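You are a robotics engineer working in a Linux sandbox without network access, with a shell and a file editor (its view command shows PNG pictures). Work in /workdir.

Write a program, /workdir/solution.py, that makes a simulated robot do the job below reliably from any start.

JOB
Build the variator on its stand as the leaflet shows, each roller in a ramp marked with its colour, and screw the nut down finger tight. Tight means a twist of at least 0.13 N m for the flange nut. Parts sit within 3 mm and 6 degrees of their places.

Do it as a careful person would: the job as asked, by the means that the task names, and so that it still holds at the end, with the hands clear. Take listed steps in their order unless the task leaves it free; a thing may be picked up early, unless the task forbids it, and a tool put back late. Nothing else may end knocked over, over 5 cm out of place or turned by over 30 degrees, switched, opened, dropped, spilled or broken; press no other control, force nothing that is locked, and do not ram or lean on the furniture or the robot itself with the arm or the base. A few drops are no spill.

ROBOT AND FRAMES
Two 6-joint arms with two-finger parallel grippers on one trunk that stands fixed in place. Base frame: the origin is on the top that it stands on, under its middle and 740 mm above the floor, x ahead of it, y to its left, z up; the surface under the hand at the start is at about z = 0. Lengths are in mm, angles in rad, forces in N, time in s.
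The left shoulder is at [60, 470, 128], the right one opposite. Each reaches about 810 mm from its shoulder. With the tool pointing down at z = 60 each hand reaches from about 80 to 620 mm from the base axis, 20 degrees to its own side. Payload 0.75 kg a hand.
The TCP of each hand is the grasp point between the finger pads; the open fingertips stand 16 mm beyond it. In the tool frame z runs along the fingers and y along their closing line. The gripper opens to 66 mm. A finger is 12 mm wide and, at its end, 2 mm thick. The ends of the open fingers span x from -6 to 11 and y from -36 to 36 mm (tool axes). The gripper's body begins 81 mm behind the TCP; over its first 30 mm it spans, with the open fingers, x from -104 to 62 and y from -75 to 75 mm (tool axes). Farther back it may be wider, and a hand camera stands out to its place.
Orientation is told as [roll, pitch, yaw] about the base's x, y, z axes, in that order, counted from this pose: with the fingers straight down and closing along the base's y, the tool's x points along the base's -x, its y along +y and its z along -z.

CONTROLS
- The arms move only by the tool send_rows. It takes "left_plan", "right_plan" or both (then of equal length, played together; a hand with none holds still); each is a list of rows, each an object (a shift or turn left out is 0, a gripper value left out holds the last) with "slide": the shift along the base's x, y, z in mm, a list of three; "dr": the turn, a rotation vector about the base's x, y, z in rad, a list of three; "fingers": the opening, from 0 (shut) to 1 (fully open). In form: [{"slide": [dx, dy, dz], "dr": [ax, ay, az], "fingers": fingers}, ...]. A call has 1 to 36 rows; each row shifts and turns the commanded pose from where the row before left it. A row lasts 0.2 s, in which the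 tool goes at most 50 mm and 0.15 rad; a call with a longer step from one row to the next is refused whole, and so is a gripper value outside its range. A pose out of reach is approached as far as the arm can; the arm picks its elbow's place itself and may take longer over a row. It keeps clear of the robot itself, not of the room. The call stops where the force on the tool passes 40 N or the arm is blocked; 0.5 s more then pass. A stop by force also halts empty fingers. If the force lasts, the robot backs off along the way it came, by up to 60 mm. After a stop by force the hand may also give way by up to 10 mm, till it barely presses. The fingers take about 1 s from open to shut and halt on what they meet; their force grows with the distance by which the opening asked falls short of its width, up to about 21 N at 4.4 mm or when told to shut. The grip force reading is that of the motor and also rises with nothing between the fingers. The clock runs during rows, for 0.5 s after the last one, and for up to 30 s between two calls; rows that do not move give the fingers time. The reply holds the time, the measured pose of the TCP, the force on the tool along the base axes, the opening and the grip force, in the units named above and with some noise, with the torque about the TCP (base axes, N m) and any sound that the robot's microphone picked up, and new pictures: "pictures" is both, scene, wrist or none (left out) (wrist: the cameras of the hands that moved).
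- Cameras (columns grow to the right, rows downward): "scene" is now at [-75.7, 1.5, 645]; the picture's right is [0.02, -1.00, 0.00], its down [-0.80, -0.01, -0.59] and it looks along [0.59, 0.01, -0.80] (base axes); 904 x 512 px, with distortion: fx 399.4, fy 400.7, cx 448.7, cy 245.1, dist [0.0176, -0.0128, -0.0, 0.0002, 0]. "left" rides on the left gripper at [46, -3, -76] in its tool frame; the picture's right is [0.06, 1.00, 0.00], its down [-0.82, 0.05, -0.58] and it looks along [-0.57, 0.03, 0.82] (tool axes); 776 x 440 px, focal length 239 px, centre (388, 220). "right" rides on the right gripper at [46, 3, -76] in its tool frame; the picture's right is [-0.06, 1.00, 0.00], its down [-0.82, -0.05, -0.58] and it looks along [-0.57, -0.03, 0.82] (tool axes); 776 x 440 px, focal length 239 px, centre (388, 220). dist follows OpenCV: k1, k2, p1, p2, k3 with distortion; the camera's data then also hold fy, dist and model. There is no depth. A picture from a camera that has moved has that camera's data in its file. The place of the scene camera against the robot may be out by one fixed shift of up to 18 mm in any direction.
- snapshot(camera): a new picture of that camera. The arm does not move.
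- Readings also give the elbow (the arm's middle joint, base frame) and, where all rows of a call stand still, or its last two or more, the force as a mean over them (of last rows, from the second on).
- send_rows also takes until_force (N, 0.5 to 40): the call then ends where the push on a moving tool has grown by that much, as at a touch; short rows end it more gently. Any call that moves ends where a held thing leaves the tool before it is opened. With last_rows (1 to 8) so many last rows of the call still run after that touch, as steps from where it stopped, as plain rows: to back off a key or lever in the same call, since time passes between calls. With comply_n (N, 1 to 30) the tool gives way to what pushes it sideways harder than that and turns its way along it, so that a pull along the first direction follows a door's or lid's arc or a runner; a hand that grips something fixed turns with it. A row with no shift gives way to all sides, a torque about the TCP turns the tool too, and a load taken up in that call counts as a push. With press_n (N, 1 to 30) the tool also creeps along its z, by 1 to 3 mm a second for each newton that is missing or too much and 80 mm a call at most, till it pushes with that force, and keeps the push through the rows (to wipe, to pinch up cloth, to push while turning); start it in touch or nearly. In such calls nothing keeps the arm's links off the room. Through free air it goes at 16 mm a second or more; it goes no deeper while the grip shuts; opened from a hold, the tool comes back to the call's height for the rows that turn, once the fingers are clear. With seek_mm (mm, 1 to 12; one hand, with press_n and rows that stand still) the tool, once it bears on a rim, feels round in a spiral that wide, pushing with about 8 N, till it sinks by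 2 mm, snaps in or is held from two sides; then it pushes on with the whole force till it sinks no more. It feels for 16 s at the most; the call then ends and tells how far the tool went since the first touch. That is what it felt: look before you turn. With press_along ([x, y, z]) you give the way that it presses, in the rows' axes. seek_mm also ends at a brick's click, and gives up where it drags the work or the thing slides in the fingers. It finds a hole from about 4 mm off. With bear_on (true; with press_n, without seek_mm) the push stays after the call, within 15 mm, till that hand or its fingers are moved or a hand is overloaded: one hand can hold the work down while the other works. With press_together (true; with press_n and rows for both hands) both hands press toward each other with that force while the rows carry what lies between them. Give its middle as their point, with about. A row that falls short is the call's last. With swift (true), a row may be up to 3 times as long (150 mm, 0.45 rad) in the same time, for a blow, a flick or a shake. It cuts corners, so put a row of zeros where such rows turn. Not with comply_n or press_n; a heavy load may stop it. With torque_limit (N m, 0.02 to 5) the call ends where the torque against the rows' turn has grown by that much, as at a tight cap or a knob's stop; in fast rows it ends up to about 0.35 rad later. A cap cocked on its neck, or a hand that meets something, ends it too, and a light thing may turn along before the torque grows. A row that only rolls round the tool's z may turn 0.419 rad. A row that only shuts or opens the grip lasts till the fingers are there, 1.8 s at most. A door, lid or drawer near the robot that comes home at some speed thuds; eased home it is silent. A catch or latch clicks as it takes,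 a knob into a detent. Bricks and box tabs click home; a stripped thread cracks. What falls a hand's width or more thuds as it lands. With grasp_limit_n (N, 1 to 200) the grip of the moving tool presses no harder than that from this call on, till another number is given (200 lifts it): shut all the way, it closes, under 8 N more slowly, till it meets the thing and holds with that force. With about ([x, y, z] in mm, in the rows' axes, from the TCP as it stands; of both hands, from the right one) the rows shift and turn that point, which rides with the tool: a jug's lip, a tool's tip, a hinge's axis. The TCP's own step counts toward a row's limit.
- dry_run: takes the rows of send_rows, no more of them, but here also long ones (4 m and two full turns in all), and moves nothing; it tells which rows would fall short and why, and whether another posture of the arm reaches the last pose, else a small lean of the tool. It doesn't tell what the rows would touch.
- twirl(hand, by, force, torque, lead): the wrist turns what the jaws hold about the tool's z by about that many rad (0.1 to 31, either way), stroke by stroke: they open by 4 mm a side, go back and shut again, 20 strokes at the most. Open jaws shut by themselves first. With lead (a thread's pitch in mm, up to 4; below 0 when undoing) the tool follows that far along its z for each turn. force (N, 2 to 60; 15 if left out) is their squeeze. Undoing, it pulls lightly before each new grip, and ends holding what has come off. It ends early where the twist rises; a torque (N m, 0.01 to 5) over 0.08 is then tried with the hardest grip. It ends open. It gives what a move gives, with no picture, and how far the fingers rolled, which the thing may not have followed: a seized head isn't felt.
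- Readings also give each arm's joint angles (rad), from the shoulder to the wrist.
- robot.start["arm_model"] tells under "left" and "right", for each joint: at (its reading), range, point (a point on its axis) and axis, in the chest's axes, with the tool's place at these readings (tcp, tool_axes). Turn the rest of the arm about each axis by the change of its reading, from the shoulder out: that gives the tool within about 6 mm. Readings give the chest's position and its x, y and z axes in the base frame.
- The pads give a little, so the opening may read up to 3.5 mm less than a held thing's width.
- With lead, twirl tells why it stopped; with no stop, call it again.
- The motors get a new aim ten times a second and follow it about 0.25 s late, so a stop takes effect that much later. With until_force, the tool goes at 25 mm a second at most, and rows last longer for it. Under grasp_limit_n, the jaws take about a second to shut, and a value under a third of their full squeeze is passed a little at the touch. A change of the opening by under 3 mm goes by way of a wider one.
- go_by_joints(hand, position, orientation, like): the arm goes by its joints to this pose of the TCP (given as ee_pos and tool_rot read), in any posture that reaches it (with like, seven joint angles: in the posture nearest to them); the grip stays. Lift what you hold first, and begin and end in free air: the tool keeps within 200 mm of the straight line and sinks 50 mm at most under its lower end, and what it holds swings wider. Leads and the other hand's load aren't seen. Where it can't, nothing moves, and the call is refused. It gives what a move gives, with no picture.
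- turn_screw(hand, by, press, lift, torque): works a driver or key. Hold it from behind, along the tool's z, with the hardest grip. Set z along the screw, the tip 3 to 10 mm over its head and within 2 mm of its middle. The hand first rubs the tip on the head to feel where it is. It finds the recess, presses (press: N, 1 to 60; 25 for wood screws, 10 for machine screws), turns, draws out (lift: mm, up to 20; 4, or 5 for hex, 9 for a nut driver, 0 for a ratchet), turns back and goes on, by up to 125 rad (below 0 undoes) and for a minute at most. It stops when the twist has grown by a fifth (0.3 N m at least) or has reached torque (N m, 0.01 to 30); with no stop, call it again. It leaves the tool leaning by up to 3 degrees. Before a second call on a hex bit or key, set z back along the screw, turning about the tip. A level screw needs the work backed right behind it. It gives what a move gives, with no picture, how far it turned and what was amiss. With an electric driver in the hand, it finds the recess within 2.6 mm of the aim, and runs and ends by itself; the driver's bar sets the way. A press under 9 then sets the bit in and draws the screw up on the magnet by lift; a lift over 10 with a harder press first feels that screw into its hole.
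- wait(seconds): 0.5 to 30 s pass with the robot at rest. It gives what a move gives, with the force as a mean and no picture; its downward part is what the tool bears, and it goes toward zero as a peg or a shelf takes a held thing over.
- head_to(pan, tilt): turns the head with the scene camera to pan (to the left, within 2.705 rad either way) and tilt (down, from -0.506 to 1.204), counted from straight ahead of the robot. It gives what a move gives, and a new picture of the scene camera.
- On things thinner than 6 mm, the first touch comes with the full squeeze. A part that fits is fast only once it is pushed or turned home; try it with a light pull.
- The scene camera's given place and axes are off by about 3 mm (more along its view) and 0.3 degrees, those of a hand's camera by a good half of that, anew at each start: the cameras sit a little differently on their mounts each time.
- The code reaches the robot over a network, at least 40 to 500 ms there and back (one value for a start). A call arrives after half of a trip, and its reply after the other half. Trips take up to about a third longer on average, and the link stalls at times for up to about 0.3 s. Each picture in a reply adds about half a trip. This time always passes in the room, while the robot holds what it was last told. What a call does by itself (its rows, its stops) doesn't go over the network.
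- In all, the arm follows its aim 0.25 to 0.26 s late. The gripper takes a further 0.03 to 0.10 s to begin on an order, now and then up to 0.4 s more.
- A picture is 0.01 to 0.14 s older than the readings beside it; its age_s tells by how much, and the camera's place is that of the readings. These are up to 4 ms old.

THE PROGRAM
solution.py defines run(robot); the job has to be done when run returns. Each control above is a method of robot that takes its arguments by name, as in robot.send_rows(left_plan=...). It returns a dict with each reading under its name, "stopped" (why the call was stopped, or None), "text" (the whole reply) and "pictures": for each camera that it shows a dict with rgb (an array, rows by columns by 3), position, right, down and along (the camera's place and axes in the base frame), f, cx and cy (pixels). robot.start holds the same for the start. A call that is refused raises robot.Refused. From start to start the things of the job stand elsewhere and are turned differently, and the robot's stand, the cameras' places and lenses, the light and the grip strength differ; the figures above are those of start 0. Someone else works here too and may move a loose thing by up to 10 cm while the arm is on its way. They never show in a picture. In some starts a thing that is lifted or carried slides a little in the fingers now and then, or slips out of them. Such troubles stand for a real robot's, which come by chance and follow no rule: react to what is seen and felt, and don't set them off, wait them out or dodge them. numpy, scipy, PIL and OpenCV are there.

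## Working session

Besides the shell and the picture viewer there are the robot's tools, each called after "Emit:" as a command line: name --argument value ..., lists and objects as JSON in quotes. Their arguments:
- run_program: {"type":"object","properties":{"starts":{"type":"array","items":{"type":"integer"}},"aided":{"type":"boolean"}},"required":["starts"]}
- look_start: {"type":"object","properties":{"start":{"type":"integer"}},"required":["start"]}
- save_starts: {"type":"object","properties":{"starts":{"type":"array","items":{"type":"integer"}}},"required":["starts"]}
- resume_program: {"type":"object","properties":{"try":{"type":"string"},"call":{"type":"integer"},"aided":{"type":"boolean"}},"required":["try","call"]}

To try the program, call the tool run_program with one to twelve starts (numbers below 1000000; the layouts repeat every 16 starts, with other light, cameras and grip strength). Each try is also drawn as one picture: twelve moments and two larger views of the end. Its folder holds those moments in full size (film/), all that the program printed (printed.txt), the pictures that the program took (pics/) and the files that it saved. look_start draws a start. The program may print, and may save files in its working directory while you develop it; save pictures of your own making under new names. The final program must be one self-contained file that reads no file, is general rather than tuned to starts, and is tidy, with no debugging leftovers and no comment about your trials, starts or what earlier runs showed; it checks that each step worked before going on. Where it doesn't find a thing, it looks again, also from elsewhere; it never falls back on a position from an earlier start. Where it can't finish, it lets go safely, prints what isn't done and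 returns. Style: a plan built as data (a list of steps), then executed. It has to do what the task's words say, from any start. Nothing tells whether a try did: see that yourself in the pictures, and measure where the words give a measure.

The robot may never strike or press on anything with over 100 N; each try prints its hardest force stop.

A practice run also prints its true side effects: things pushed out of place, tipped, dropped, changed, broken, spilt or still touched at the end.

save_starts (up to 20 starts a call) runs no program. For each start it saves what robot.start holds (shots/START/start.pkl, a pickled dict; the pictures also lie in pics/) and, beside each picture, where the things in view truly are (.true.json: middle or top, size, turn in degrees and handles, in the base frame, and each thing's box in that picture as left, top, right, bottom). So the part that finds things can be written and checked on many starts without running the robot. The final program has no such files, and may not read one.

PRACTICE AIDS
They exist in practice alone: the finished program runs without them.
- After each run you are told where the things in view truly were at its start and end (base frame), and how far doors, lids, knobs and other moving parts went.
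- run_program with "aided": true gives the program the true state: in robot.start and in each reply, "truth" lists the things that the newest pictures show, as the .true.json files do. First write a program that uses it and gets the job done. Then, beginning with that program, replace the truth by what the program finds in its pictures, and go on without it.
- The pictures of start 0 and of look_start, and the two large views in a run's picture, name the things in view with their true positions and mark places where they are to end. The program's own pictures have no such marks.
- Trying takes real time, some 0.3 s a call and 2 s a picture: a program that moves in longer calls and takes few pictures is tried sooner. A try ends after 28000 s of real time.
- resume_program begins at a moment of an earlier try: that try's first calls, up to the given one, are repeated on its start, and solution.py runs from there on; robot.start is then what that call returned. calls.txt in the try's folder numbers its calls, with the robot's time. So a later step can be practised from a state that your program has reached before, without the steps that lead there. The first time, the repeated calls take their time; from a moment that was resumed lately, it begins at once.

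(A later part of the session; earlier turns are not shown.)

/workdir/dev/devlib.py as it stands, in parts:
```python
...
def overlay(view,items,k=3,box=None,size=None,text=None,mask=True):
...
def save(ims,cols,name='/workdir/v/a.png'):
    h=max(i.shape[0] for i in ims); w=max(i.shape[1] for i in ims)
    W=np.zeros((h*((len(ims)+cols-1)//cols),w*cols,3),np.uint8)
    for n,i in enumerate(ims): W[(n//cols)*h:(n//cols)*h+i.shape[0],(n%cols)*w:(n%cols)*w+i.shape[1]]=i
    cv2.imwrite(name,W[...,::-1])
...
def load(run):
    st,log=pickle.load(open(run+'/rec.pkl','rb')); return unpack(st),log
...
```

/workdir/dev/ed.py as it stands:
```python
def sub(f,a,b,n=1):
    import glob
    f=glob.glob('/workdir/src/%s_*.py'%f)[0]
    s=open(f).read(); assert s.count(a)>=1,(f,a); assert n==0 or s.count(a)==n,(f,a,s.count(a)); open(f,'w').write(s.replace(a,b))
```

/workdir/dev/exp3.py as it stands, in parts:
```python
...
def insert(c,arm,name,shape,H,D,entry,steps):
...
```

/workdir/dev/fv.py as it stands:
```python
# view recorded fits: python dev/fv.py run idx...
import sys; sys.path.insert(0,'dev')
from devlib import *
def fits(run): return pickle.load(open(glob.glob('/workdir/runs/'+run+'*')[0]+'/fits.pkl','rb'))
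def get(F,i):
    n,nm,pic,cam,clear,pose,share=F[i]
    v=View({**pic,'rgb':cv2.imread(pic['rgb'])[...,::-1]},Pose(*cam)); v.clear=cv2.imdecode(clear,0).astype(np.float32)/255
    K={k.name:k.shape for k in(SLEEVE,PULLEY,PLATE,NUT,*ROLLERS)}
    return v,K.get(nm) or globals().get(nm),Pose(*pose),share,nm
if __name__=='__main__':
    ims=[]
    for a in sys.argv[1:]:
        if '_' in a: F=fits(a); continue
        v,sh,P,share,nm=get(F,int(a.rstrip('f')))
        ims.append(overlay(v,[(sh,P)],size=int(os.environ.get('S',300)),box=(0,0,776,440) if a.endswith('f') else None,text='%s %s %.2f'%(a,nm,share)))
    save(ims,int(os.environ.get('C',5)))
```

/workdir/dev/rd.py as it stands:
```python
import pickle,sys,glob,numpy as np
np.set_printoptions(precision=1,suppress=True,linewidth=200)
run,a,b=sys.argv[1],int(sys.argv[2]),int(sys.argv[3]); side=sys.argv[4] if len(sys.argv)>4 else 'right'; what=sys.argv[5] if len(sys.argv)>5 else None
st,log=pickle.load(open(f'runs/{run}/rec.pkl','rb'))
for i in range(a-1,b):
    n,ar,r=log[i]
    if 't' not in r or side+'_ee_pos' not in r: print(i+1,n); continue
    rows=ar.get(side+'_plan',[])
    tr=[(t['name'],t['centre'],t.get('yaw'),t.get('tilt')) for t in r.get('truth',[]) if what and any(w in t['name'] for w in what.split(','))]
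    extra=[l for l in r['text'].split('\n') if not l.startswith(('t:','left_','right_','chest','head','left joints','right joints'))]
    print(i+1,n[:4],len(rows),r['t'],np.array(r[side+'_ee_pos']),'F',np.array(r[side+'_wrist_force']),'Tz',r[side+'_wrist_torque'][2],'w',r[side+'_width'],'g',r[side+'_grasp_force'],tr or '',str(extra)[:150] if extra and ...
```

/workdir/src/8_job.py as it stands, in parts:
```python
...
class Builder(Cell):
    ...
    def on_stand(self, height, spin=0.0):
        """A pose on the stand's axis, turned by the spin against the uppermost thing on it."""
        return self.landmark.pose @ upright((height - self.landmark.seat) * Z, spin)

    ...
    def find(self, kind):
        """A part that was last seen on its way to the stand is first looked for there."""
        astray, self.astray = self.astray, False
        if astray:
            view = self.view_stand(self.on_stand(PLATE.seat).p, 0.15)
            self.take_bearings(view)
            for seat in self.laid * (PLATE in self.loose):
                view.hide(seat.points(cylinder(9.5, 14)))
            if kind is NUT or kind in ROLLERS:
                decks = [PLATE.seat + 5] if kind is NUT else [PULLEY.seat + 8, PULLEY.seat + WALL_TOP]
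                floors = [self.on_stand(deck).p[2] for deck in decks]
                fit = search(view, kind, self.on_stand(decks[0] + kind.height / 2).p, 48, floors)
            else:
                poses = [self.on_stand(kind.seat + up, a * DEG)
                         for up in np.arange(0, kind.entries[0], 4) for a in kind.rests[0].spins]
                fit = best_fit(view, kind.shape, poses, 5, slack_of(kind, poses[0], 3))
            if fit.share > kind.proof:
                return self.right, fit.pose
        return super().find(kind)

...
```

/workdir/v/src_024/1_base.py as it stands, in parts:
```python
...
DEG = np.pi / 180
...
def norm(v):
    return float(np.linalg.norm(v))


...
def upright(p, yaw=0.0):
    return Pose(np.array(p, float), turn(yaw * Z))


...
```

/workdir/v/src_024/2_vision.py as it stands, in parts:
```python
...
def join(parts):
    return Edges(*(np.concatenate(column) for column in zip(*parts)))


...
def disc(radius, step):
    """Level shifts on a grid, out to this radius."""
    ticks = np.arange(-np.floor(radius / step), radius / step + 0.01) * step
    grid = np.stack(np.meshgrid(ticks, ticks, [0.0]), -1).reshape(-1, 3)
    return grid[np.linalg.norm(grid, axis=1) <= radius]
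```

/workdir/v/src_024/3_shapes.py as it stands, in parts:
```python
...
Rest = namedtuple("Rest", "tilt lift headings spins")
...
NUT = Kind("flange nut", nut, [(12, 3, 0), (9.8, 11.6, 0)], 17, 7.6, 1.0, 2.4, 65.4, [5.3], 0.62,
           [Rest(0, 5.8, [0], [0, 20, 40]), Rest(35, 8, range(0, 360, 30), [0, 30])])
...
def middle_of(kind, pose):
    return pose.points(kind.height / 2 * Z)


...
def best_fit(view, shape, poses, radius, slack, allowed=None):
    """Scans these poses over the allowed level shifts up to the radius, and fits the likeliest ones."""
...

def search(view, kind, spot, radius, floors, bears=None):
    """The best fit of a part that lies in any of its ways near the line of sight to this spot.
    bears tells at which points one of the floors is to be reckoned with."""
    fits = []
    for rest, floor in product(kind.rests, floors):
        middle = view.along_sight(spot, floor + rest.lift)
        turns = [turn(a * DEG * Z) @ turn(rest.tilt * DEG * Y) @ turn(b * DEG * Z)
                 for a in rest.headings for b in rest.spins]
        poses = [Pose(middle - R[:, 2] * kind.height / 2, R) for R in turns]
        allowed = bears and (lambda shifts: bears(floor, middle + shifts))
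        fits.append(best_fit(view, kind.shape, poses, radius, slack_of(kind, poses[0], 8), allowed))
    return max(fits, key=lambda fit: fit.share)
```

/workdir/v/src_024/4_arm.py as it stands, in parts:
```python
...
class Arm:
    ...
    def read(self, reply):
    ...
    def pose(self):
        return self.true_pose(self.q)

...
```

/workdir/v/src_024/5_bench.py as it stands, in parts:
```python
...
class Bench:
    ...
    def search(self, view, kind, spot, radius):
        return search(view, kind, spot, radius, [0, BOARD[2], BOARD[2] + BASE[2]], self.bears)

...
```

```bash
cd /workdir; python dev/rd.py 025_start114 43 64 left pulley | cut -c1-150 | sed 's/F \[.*Tz [-0-9.]*//' | awk 'NR%2==1'; sed -n '/^ 167  64 *mount/,$p' runs/025_start114/out.txt | grep -vE "settle|calibrate|^[a-z]|is_mounted|mount pul" | cut -c1-110 | sed 's/  */ /g' | head -32
```

```text
43 send 13 98.8 [330.3  96.6  98.9]  w 0.0 g 25.7 [('variator pulley', [401.0, 149.0, 24.0], -179.0, 0)] ['stopped in row 9 
45 send 1 100.7 [331.1  97.   99.5]  w 0.0 g 25.4 [('variator pulley', [401.0, 149.0, 24.0], -179.0, 0)] 
47 send 0 108.2 [458.6 535.5 199.3]  w 0.0 g 25.3 [('variator pulley', [401.0, 149.0, 24.0], -179.0, 0)] 
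49 send 18 116.5 [443.5 170.8 109.9]  w 66.0 g 0.1 [('variator pulley', [401.0, 149.0, 24.0], -179.0, 0)] 
51 head 0 122.8 [455.4 529.1 194.1]  w 66.0 g 0.0 [('variator pulley', [401.0, 149.0, 24.0], -179.0, 0)] 
53 send 8 133.4 [502.2 202.2  86.2]  w 49.9 g 0.0 [('variator pulley', [401.0, 149.0, 24.0], -179.0, 0)] 
55 send 20 141.9 [495.  196.1  64.2]  w 49.9 g 0.1 [('variator pulley', [401.0, 149.0, 24.0], -179.0, 0)] 
57 send 12 148.5 [484.  188.7  67.5]  w 49.9 g 0.0 [('variator pulley', [401.0, 149.0, 24.0], -179.0, 0)] 
59 send 11 154.4 [469.  191.1  56.7]  w 49.9 g 0.1 [('variator pulley', [401.0, 149.0, 24.0], -179.0, 0)] 
61 send 10 159.9 [453.7 191.9  50.7]  w 49.9 g 0.1 [('variator pulley', [390.0, 142.0, 25.0], -178.0, 2)] 
63 send 14 163.9 [418.7 497.3 177.3]  w 50.3 g 0.1 [('variator pulley', [390.0, 142.0, 24.0], -178.0, 0)] 
 167 64 inspect pulley [371.5 143.5 23.8]
 175 66 #33 pulley fit[385.3 147.5 10.4]<t0 y62> sh0.88 n347 d [ 13.8 4. -13.3]
 175 66 inspect -> (left [385.3 147.5 10.4]<t0 y62>) 
 175 66 transfer -> ([385.3 147.5 10.4]<t0 y62> [387.3 144.5 46.4]<t0 y-58> [135.2 -1.9 0. ]<t0 y39>)
 175 66 pick left pulley [385.3 147.5 10.4]<t0 y62> [387.3 144.5 46.4]<t0 y-58>
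 181 68 #34 pulley fit[385.8 147.7 10.5]<t0 y62> sh0.92 n314 d [0.4 0.2 0.1]
 194 76 #35 pulley fit[385.7 148.1 10.3]<t2 y64> sh0.23 n307 d [-0. 0.4 -0.2]
 194 76 FAILED the pulley is no longer where it was seen
 194 76 FAILED the pulley is no longer where it was seen
 202 78 #36 pulley fit[291.6 -55.8 34.5]<t0 y110> sh0.09 n387 d [-0.2 -1.8 -0. ]
 202 78 survey 0
 209 81 survey -> puley:383,148;353,138; ramte:399,-301;237,-211; flaut:134,-122;233,-219;241,-158;289,-2
 209 81 inspect pulley [383.5 148.4 24.9]
 214 82 #37 pulley fit[384.1 148.9 10.5]<t0 y68> sh0.86 n396 d [ 0.6 0.4 -14.4]
 214 82 inspect -> (left [384.1 148.9 10.5]<t0 y68>) 
 214 82 transfer -> ([384.1 148.9 10.5]<t0 y68> [386.2 146. 46.5]<t0 y-52> [135.2 -1.9 0. ]<t0 y39>)
 214 82 pick left pulley [384.1 148.9 10.5]<t0 y68> [386.2 146. 46.5]<t0 y-52>
 219 84 #38 pulley fit[384.3 149. 10.5]<t0 y68> sh0.90 n325 d [0.2 0.1 0. ]
 229 92 #39 pulley fit[384.3 149. 10.6]<t0 y68> sh0.89 n305 d [0.1 0. 0.1]
 238 99 #40 pulley fit[384.7 148.8 10.7]<t0 y68> sh0.89 n301 d [ 0.4 -0.1 0.1]
 247 106 #41 pulley fit[384.4 148.9 10.7]<t0 y68> sh0.89 n298 d [-0.3 0.1 -0. ]
 249 107 set_fingers -> 0 w 30.7
 250 108 #42 pulley fit[ 4.6 0.2 36.8]<t1 y-120> sh0.89 n269 d [ 0.3 -0. 0.6]
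 250 108 #43 pulley fit[ 4.6 0.2 36.8]<t1 y-120> sh0.90 n269 d [ 0. -0. -0.]
 250 108 set_down left [135.2 -1.9 0. ]<t0 y39>
 256 109 #44 pulley fit[ 4.6 0.2 36.8]<t1 y-120> sh0.91 n269 d [ 0. 0. -0.]
 256 109 #45 pulley fit[ 4.6 0.2 36.8]<t1 y-120> sh0.91 n269 d [-0. 0. 0.]
 274 114 set_fingers -> 49 w 48.9
 276 115 inspect pulley [135.2 -1.9 14. ]
 284 117 #46 pulley fit[177.6 -24.2 -0.3]<t4 y105> sh0.06 n370 d [ 42.4 -22.3 -14.3]
 284 117 survey 0
 293 120 survey -> puley:149,207;170,228; ramte:399,-301;235,-209; flaut:134,-122;205,269;203,165;233,-219
```

```bash
cd /workdir; C=2 S=600 python dev/fv.py 025_start115 14f 15f 025_start117 $(grep -E "#.*green roller fit" runs/025_start117/out.txt | sed -n '/^ 4[0-9][0-9]/p' | tail -1 | sed 's/.*#\([0-9]*\).*/\1/')f; for s in 117 119; do echo "== $s"; tac runs/025_start$s/out.txt | sed '/FAULT/q' | tac | grep -vE "settle|calibrate|^[a-z]|pulley fit" | cut -c1-120 | sed 's/  */ /g' | head -24; done
```

```text
== 117
 428 252 FAULT green roller 13 14
 433 255 FAILED the green roller slipped out of the right hand
 433 255 is_laid green roller 5
 435 256 is_laid -> False 
 435 256 lay_roller green roller 5
 438 257 #112 green roller fit[317.6 -71.8 41.5]<t0 y-0> sh0.47 n55 d [ 27.9 -11.7 -6.8]
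 438 257 inspect green roller [316.8 -74.3 30. ]
 441 258 #113 green roller fit[ 332.4 -124.1 18.7]<t90 y91> sh0.48 n44 d [ 15.6 -49.8 -11.3]
 443 259 #114 green roller fit[ 333.1 -123.7 18.7]<t90 y97> sh0.45 n44 d [ 0.8 -6.3 -0.1]
 443 259 survey 0
 448 261 survey -> ramte:413,-247;379,-93; flaut:161,-122;244,-118;235,-190; greer: puley: reder:
 448 261 survey 1
 450 262 survey -> ramte:416,-248;385,-92; flaut:163,-123;245,-117;237,-190;249,5; greer: puley: reder:
 450 262 survey 2
 453 263 survey -> ramte:411,-247;377,-94; flaut:159,-122;239,-117;235,-190;240,2; greer: puley: reder:
 458 264 #115 ramp plate fit[ 426.3 -198.7 9.8]<t1 y15> sh0.19 n100 d [-15.8 16. -0.2]
 458 264 #116 ramp plate fit[259.5 7.6 23.2]<t2 y112> sh0.12 n86 d [-15.2 -26. 13.2]
 461 265 #117 ramp plate fit[ 418.5 -199.8 9.8]<t3 y40> sh0.16 n154 d [ 0.5 16.8 -0.2]
 461 265 #118 ramp plate fit[272.3 8.2 23.1]<t2 y65> sh0.21 n98 d [-30.3 -17.4 13.1]
 464 266 #119 ramp plate fit[ 413.8 -244.7 9.9]<t1 y31> sh0.85 n170 d [-0.2 3.9 -0.1]
 464 266 #120 ramp plate fit[248.3 -75. 23.4]<t0 y-1> sh0.19 n64 d [ 29.9 -20.7 13.4]
 468 267 #121 ramp plate fit[ 407.9 -287.8 9.9]<t1 y10> sh0.20 n94 d [ 4. -3.1 -0.1]
 468 267 #122 ramp plate fit[343.9 -79.9 23.3]<t1 y98> sh0.19 n70 d [-36.6 -31.3 13.3]
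 474 269 #123 ramp plate fit[ 460.7 -205.4 10.2]<t3 y55> sh0.33 n87 d [ 8.7 31.4 0.2]
== 119
 260 133 FAULT red roller 14 15
 266 136 FAILED the red roller slipped out of the right hand
 266 136 is_laid red roller 0
 268 137 is_laid -> False 
 268 137 lay_roller red roller 0
 270 138 #59 red roller fit[337.1 -65.7 50.5]<t90 y161> sh0.48 n56 d [46.7 1.6 2.1]
 270 138 inspect red roller [312.9 -51.9 30. ]
 272 139 #60 red roller fit[333.1 -58.9 23.4]<t0 y0> sh0.47 n55 d [20.2 -7. -6.7]
 274 140 #61 red roller fit[334.5 -63.3 23.9]<t0 y0> sh0.47 n55 d [ 1.4 -4.4 -6.1]
 274 140 survey 0
 279 142 survey -> ramte:422,-359;238,-225; flaut:406,-124;231,-232;245,-126;249,-3; reder:237,-267;293,-328; greer:
 279 142 inspect red roller [ 237.8 -267.4 18.6]
 283 143 #62 red roller fit[ 240.5 -272.2 18.7]<t90 y90> sh0.91 n56 d [ 2.6 -4.8 0.1]
 283 143 inspect -> (right [ 240.5 -272.2 18.7]<t90 y90>) 
 283 143 pick right red roller [ 240.5 -272.2 18.7]<t90 y90> [ 243.8 -265.5 33.7]<t0 y0>
 288 145 #63 red roller fit[ 239.7 -271.6 18.8]<t90 y91> sh0.90 n42 d [-0.7 0.6 0.1]
 291 148 #64 red roller fit[ 239.4 -271.8 19. ]<t90 y91> sh0.91 n44 d [-0.4 -0.2 0.2]
 293 149 set_fingers -> 0 w 13.0
 294 150 #65 red roller fit[ 4. -6.7 16.2]<t90 y89> sh0.90 n21 d [ 0.4 -0.1 0.7]
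 299 151 line_up 7
 299 151 #67 red roller fit[ 4.5 -6.6 16.9]<t90 y89> sh0.86 n21 d [0.5 0.1 0.7]
 303 154 lower [318.7 -57.4 51.9]<t90 y122> -0.00
 306 156 lower -> gap 0.6 
 307 158 set_fingers -> 22 w 21.8
```

View /workdir/v/a.png

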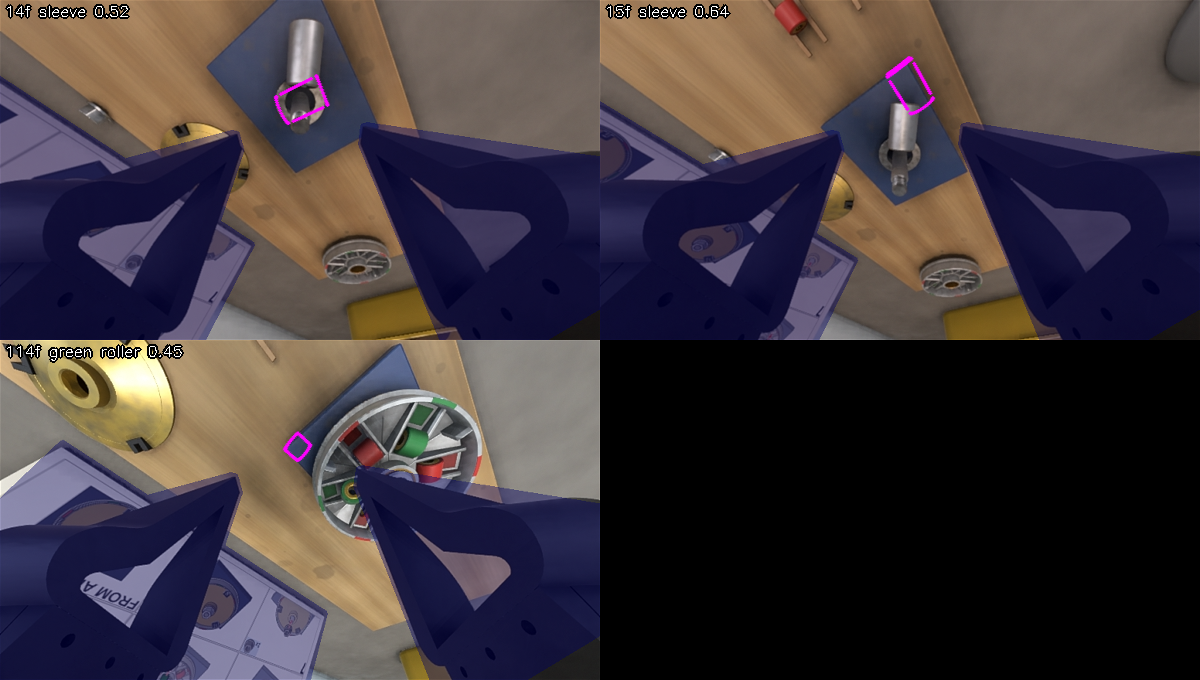

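```bash
cd /workdir; python - <<'EOF'
import re,glob,numpy as np
for f in sorted(glob.glob('runs/019*/out.txt')+glob.glob('runs/02*/out.txt')):
    L=open(f).read().split('\n'); last=None; o=[]
    for i,l in enumerate(L):
        if 'set_fingers' in l and re.search(r'-> +0 w',l): last=None; t0=int(l.split()[0]); first=True
        m=re.search(r'#\d+ ([a-z ]+) fit\[([^\]]*)\].*sh([\d.]+) .* d \[([^\]]*)\]',l)
        if m:
            p=np.array(m.group(2).split(),float); d=np.array(m.group(4).split(),float)
            if abs(p[0])<25 and abs(p[1])<25 and float(m.group(3))>.6 and m.group(1)!='shape':
                if last is not None and np.linalg.norm(p-last)>2.5: o.append('%s +%ds %s'%(m.group(1)[:6],int(l.split()[0])-t0,(p-last).round(1)))
                elif last is None and np.linalg.norm(d)>2.8: o.append('%s first %s'%(m.group(1)[:6],d))
                last=p
    if o: print(f[5:-8],'; '.join(o)[:230])
EOF
python dev/rd.py 019_start7 105 107 right pulley | cut -c1-260;  python dev/rd.py 019_start25 254 256 right plate | cut -c1-260
```

```text
019_start7 pulley +6s [0.1 0.  5.5]
022_start34 green  +122s [4.3 0.1 9.9]
022_start42 sleeve first [8.9 0.1 4. ]
023_start35 pulley +21s [ 2.5  0.  -0.1]
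023_start37 sleeve first [9.7 0.  3.6]
024_start106 sleeve first [9.9 0.2 4.1]
024_start41 nut first [-1.  -0.3  4.4]
024_start43 plate +6s [0.  0.  3.9]
025_start120 plate +7s [0.1 0.  3.5]
105 send 1 199.0 [130.6  -8.8  39.1] F [ 0.   5.3 -0.2] Tz 0.0 w 31.4 g 32.8 [('variator pulley', [134.0, -11.0, 14.0], -140.0, 0)] 
106 send 6 200.9 [129.4 -10.3  60.7] F [-0.2 -2.4 -3.1] Tz 0.04 w 0.0 g 25.1 [('variator pulley', [134.0, -14.0, 14.0], -140.0, 0)] 
107 send 11 203.9 [285.1 -74.9 106.9] F [-0.4  2.9 -2. ] Tz 0.02 w 65.5 g 0.0 [('variator pulley', [134.0, -14.0, 14.0], -140.0, 0)] 
254 send 1 513.3 [ 155.4 -163.9   30.8] F [-0.6  0.  -0.1] Tz -0.05 w 27.8 g 20.0 [('ramp plate', [156.0, -170.0, 11.0], -160.0, 0)] 
255 send 6 515.8 [ 155.9 -163.4   53.2] F [0.7 1.6 1.1] Tz 0.02 w 0.2 g 15.7 [('ramp plate', [155.0, -171.0, 11.0], -160.0, 0)] ['stopped in row 6 (right hand): the held thing left the tool; the commanded pose is now the measured one']
256 send 10 518.6 [286.8 -70.  107.1] F [-3.  -4.6 -2.8] Tz 0.03 w 66.0 g 0.1 [('ramp plate', [155.0, -171.0, 11.0], -160.0, 0)] 
```

```bash
cd /workdir; python - <<'EOF'
import pickle,cv2,numpy as np,re
ims=[]
for s,name in ((115,'sleeve'),(117,'green'),(118,'plate'),(119,'red'),(120,'nut'),(113,'nut'),(116,'nut')):
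    st,log=pickle.load(open(f'runs/025_start{s}/rec.pkl','rb'))
    L=[l for l in open(f'runs/025_start{s}/out.txt') if 'FAULT' in l]
    for l in L:
        n=int(l.split()[1]); nm=l.split()[4 if l.split()[3] in('ramp','flange') else 3]
        r=next(r for _,_,r in log[n+3:] if r.get('truth') and any(nm in t['name'] for t in r['truth']))
        if s in(113,116) and name!='nut': continue
        print(s,l.split()[3:],[(t['centre'],t['tilt']) for t in r['truth'] if nm in t['name'] and not(t['centre'][2] in(19,50) and t['tilt']==90 and t['centre'][0] in(246,301))])
for s,i in((118,-1),(119,138),(120,-1)):
    st,log=pickle.load(open(f'runs/025_start{s}/rec.pkl','rb'))
    L=[l for l in open(f'runs/025_start{s}/out.txt') if 'FAULT' in l]; n=int(L[-1].split()[1])
    P=[r['pictures']['right']['rgb'] for _,_,r in log[n+3:] if 'right' in r['pictures']]
    ims.append(np.hstack([cv2.imread(p)[:330,140:640] for p in P[:3]]))
cv2.imwrite('v/a.png',np.vstack(ims))
EOF
```

```text
115 ['sleeve', '14', '15'] [([274.0, -86.0, 43.0], 107)]
117 ['sleeve', '8', '14'] [([197.0, -28.0, 19.0], 0)]
117 ['green', 'roller', '13', '14'] [([272.0, -76.0, 50.0], 90), ([321.0, -71.0, 54.0], 137), ([293.0, -32.0, 50.0], 90)]
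118 ['pulley', '12', '16'] [([197.0, -67.0, 21.0], 17)]
118 ['red', 'roller', '12', '19'] [([319.0, -45.0, 50.0], 90), ([355.0, -234.0, 19.0], 90), ([271.0, -46.0, 50.0], 90)]
118 ['ramp', 'plate', '12', '17'] [([332.0, -132.0, 49.0], 36)]
119 ['red', 'roller', '14', '15'] [([333.0, -57.0, 54.0], 50)]
120 ['green', 'roller', '12', '21'] [([193.0, -97.0, 9.0], 90)]
120 ['flange', 'nut', '12', '15'] [([257.0, -97.0, 68.0], 0)]
113 ['sleeve', '11', '23'] [([233.0, 145.0, 22.0], 90)]
113 ['red', 'roller', '9', '18'] [([279.0, -165.0, 19.0], 90)]
113 ['flange', 'nut', '12', '24'] [([387.0, -89.0, 16.0], 0)]
116 ['pulley', '11', '12'] [([294.0, -61.0, 49.0], 0)]
116 ['green', 'roller', '4', '14'] [([496.0, -225.0, 7.0], 180), ([293.0, -33.0, 50.0], 90)]
116 ['flange', 'nut', '14', '15'] [([149.0, -6.0, 6.0], 0)]
```

View /workdir/v/a.png

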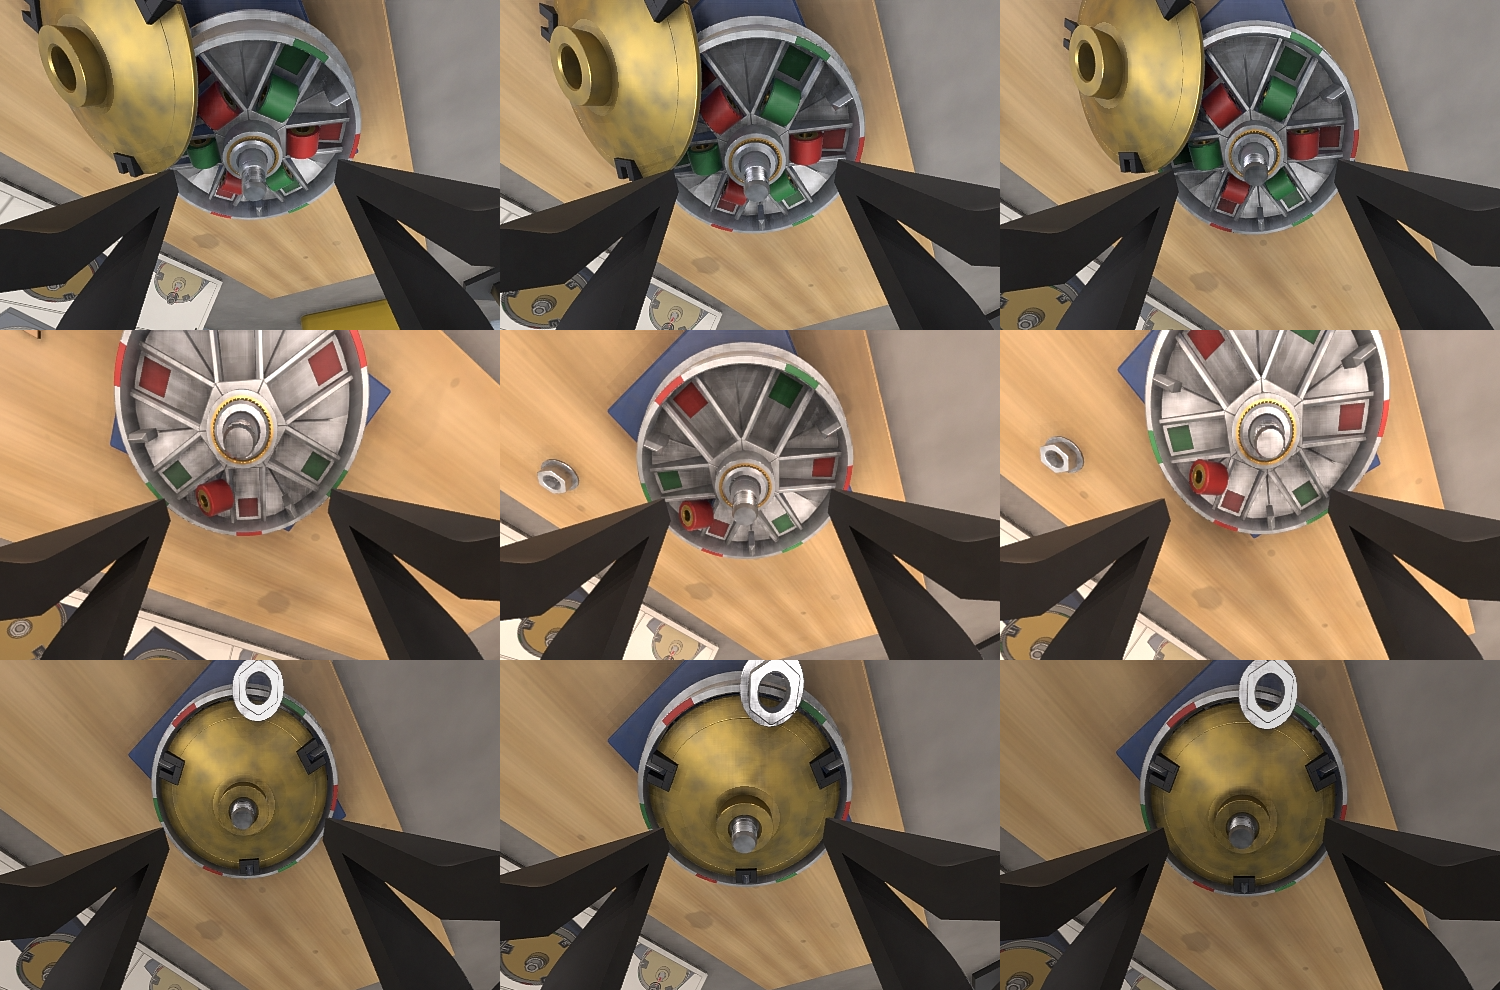

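```bash
cd /workdir; python - <<'EOF'
import sys; sys.path.insert(0,'dev')
from ed import sub
sub(3,'''def search(view, kind, spot, radius, floors, bears=None):
    """The best fit of a part that lies in any of its ways near the line of sight to this spot.
    bears tells at which points one of the floors is to be reckoned with."""
    fits = []
    for rest, floor in product(kind.rests, floors):''','''def search(view, kind, rests, spot, radius, floors, bears=None):
    """The best fit of a part that lies in one of these ways near the line of sight to this spot.
    bears tells at which points one of the floors is to be reckoned with."""
    fits = []
    for rest, floor in product(rests, floors):''')
open('src/3_shapes.py','a').write('''

def search_askew(view, kind, spot, heights):
    """The best fit of a part that has fallen near this spot, and may lean on something in any way."""
    large = kind.radius > 20
    tilts = range(0, 50, 14) if large else range(0, 111 if kind is NUT else 91, 22)
    spins = kind.rests[0].spins[::3] if large else [0, 30] if kind is NUT else [0]
    rests = [Rest(tilt, 0, np.linspace(0, 360, 1 + int(16 * np.sin(tilt * DEG)), endpoint=False), spins)
             for tilt in tilts]
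    patches = [(spot, 95)] if large else [(spot + shift, 42) for shift in disc(50, 50)]
    best = max((search(view, kind, rests, aim, radius, heights) for aim, radius in patches), key=lambda fit: fit.share)
    poses = [best.pose @ upright(np.zeros(3), a * DEG) for a in kind.rests[0].spins]
    return max(best, best_fit(view, kind.shape, poses, 6, [8, 8, 8, 0.2, 0.2, 0.2]), key=lambda fit: fit.share)
''')
sub(5,"search(view, kind, spot, radius, [0,","search(view, kind, kind.rests, spot, radius, [0,")
sub(8,"search(view, kind, self.on_stand(decks","search(view, kind, kind.rests, self.on_stand(decks")
EOF
cat > dev/t_.py <<'EOF'
from fv import *
import time
ims=[]
for run,i,K,spot,top in eval(sys.argv[1]):
    F=fits(run); v,sh,P,share,nm=get(F,i); t=time.time()
    f=search_askew(v,K,np.array(spot,float),np.arange(18,top,16))
    print(run,i,K.name,'%.2f n%d'%(f.share,f.count),middle_of(K,f.pose),'tilt %.0f'%(f.pose.tilt/DEG),'%.0fs'%(time.time()-t))
    ims.append(overlay(v,[(K.shape,f.pose)],size=300))
save(ims,5,sys.argv[2])
EOF
grep -A8 FAULT runs/025_start118/out.txt | tail -8 | grep '#' | cut -c1-90;  grep -A9 FAULT runs/025_start120/out.txt | tail -9 | grep '#' | cut -c1-90
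```

```text
 611 316    #131 plate fit[307.2 -59.9  52.5]<t1 y117> sh0.23 n163 d [ 1.7 -0.8 -0.7]
 613 317    #132 pulley fit[305.2 -59.1  33.6]<t0 y32> sh0.68 n395 d [-0.2 -0.  -0.2]
 613 317    #133 plate fit[302.6 -62.6  51.6]<t2 y144> sh0.22 n146 d [-2.6 -3.5 -1.4]
 463 245    #124 covered_pulley fit[295.2 -58.7  52.9]<t0 y27> sh0.78 n300 d [ 0.1  0.  -0
 463 245    #125 nut fit[294.1 -58.4  76.1]<t0 y54> sh0.51 n71 d [-1.   0.3  1.5]
 465 246    #126 covered_pulley fit[295.1 -58.6  52.9]<t0 y27> sh0.71 n289 d [-0.1  0.1 -0
 465 246    #127 flange nut fit[262.9 -89.2  61.6]<t44 y-153> sh0.55 n71 d [-32.1 -30.6  -
```

```bash
cd /workdir; (python dev/t_.py "[('025_start115',14,SLEEVE,(303,-54,42),70),('025_start115',15,SLEEVE,(275,-90,42),70),('025_start117',112,GREEN_ROLLER,(290,-60,50),70),('025_start119',59,RED_ROLLER,(290,-67,50),70),('025_start119',60,RED_ROLLER,(312,-52,50),70),('025_start120',127,NUT,(295,-58,65),85)]" v/a.png & python dev/t_.py "[('025_start118',133,PLATE,(305,-59,50),70),('025_start119',60,GREEN_ROLLER,(312,-52,50),70),('025_start118',133,RED_ROLLER,(305,-59,50),70),('025_start41'.replace('025','023'),119,NUT,(286,-59,65),85),('024_start100',5,SLEEVE,(304,-57,40),70)]" v/b.png; wait); python -c "
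import cv2,numpy as np
cv2.imwrite('v/a.png',np.vstack([cv2.imread('v/a.png'),cv2.imread('v/b.png')]))"
```

```text
025_start118 133 ramp plate 0.73 n112 [ 342.01 -131.06   49.2 ] tilt 36 23s
025_start119 60 green roller 0.61 n44 [327.4  -87.76  68.82] tilt 92 18s
025_start118 133 red roller 0.88 n8 [342.99 -32.72  33.83] tilt 0 17s
023_start41 119 flange nut 1.00 n37 [392.31 -76.22  17.94] tilt 0 68s
024_start100 5 sleeve 0.55 n64 [305.24 -52.22  45.42] tilt 71 30s
025_start115 14 sleeve 0.77 n118 [279.87 -81.89  44.  ] tilt 74 30s
025_start115 15 sleeve 0.95 n62 [279.19 -82.62  46.52] tilt 71 30s
025_start117 112 green roller 1.00 n54 [318.61 -71.29  50.55] tilt 39 18s
025_start119 59 red roller 0.96 n56 [328.16 -64.99  53.65] tilt 50 18s
025_start119 60 red roller 1.00 n55 [329.19 -65.24  51.12] tilt 50 17s
025_start120 127 flange nut 0.85 n72 [333.07  -0.07  33.54] tilt 123 65s
```

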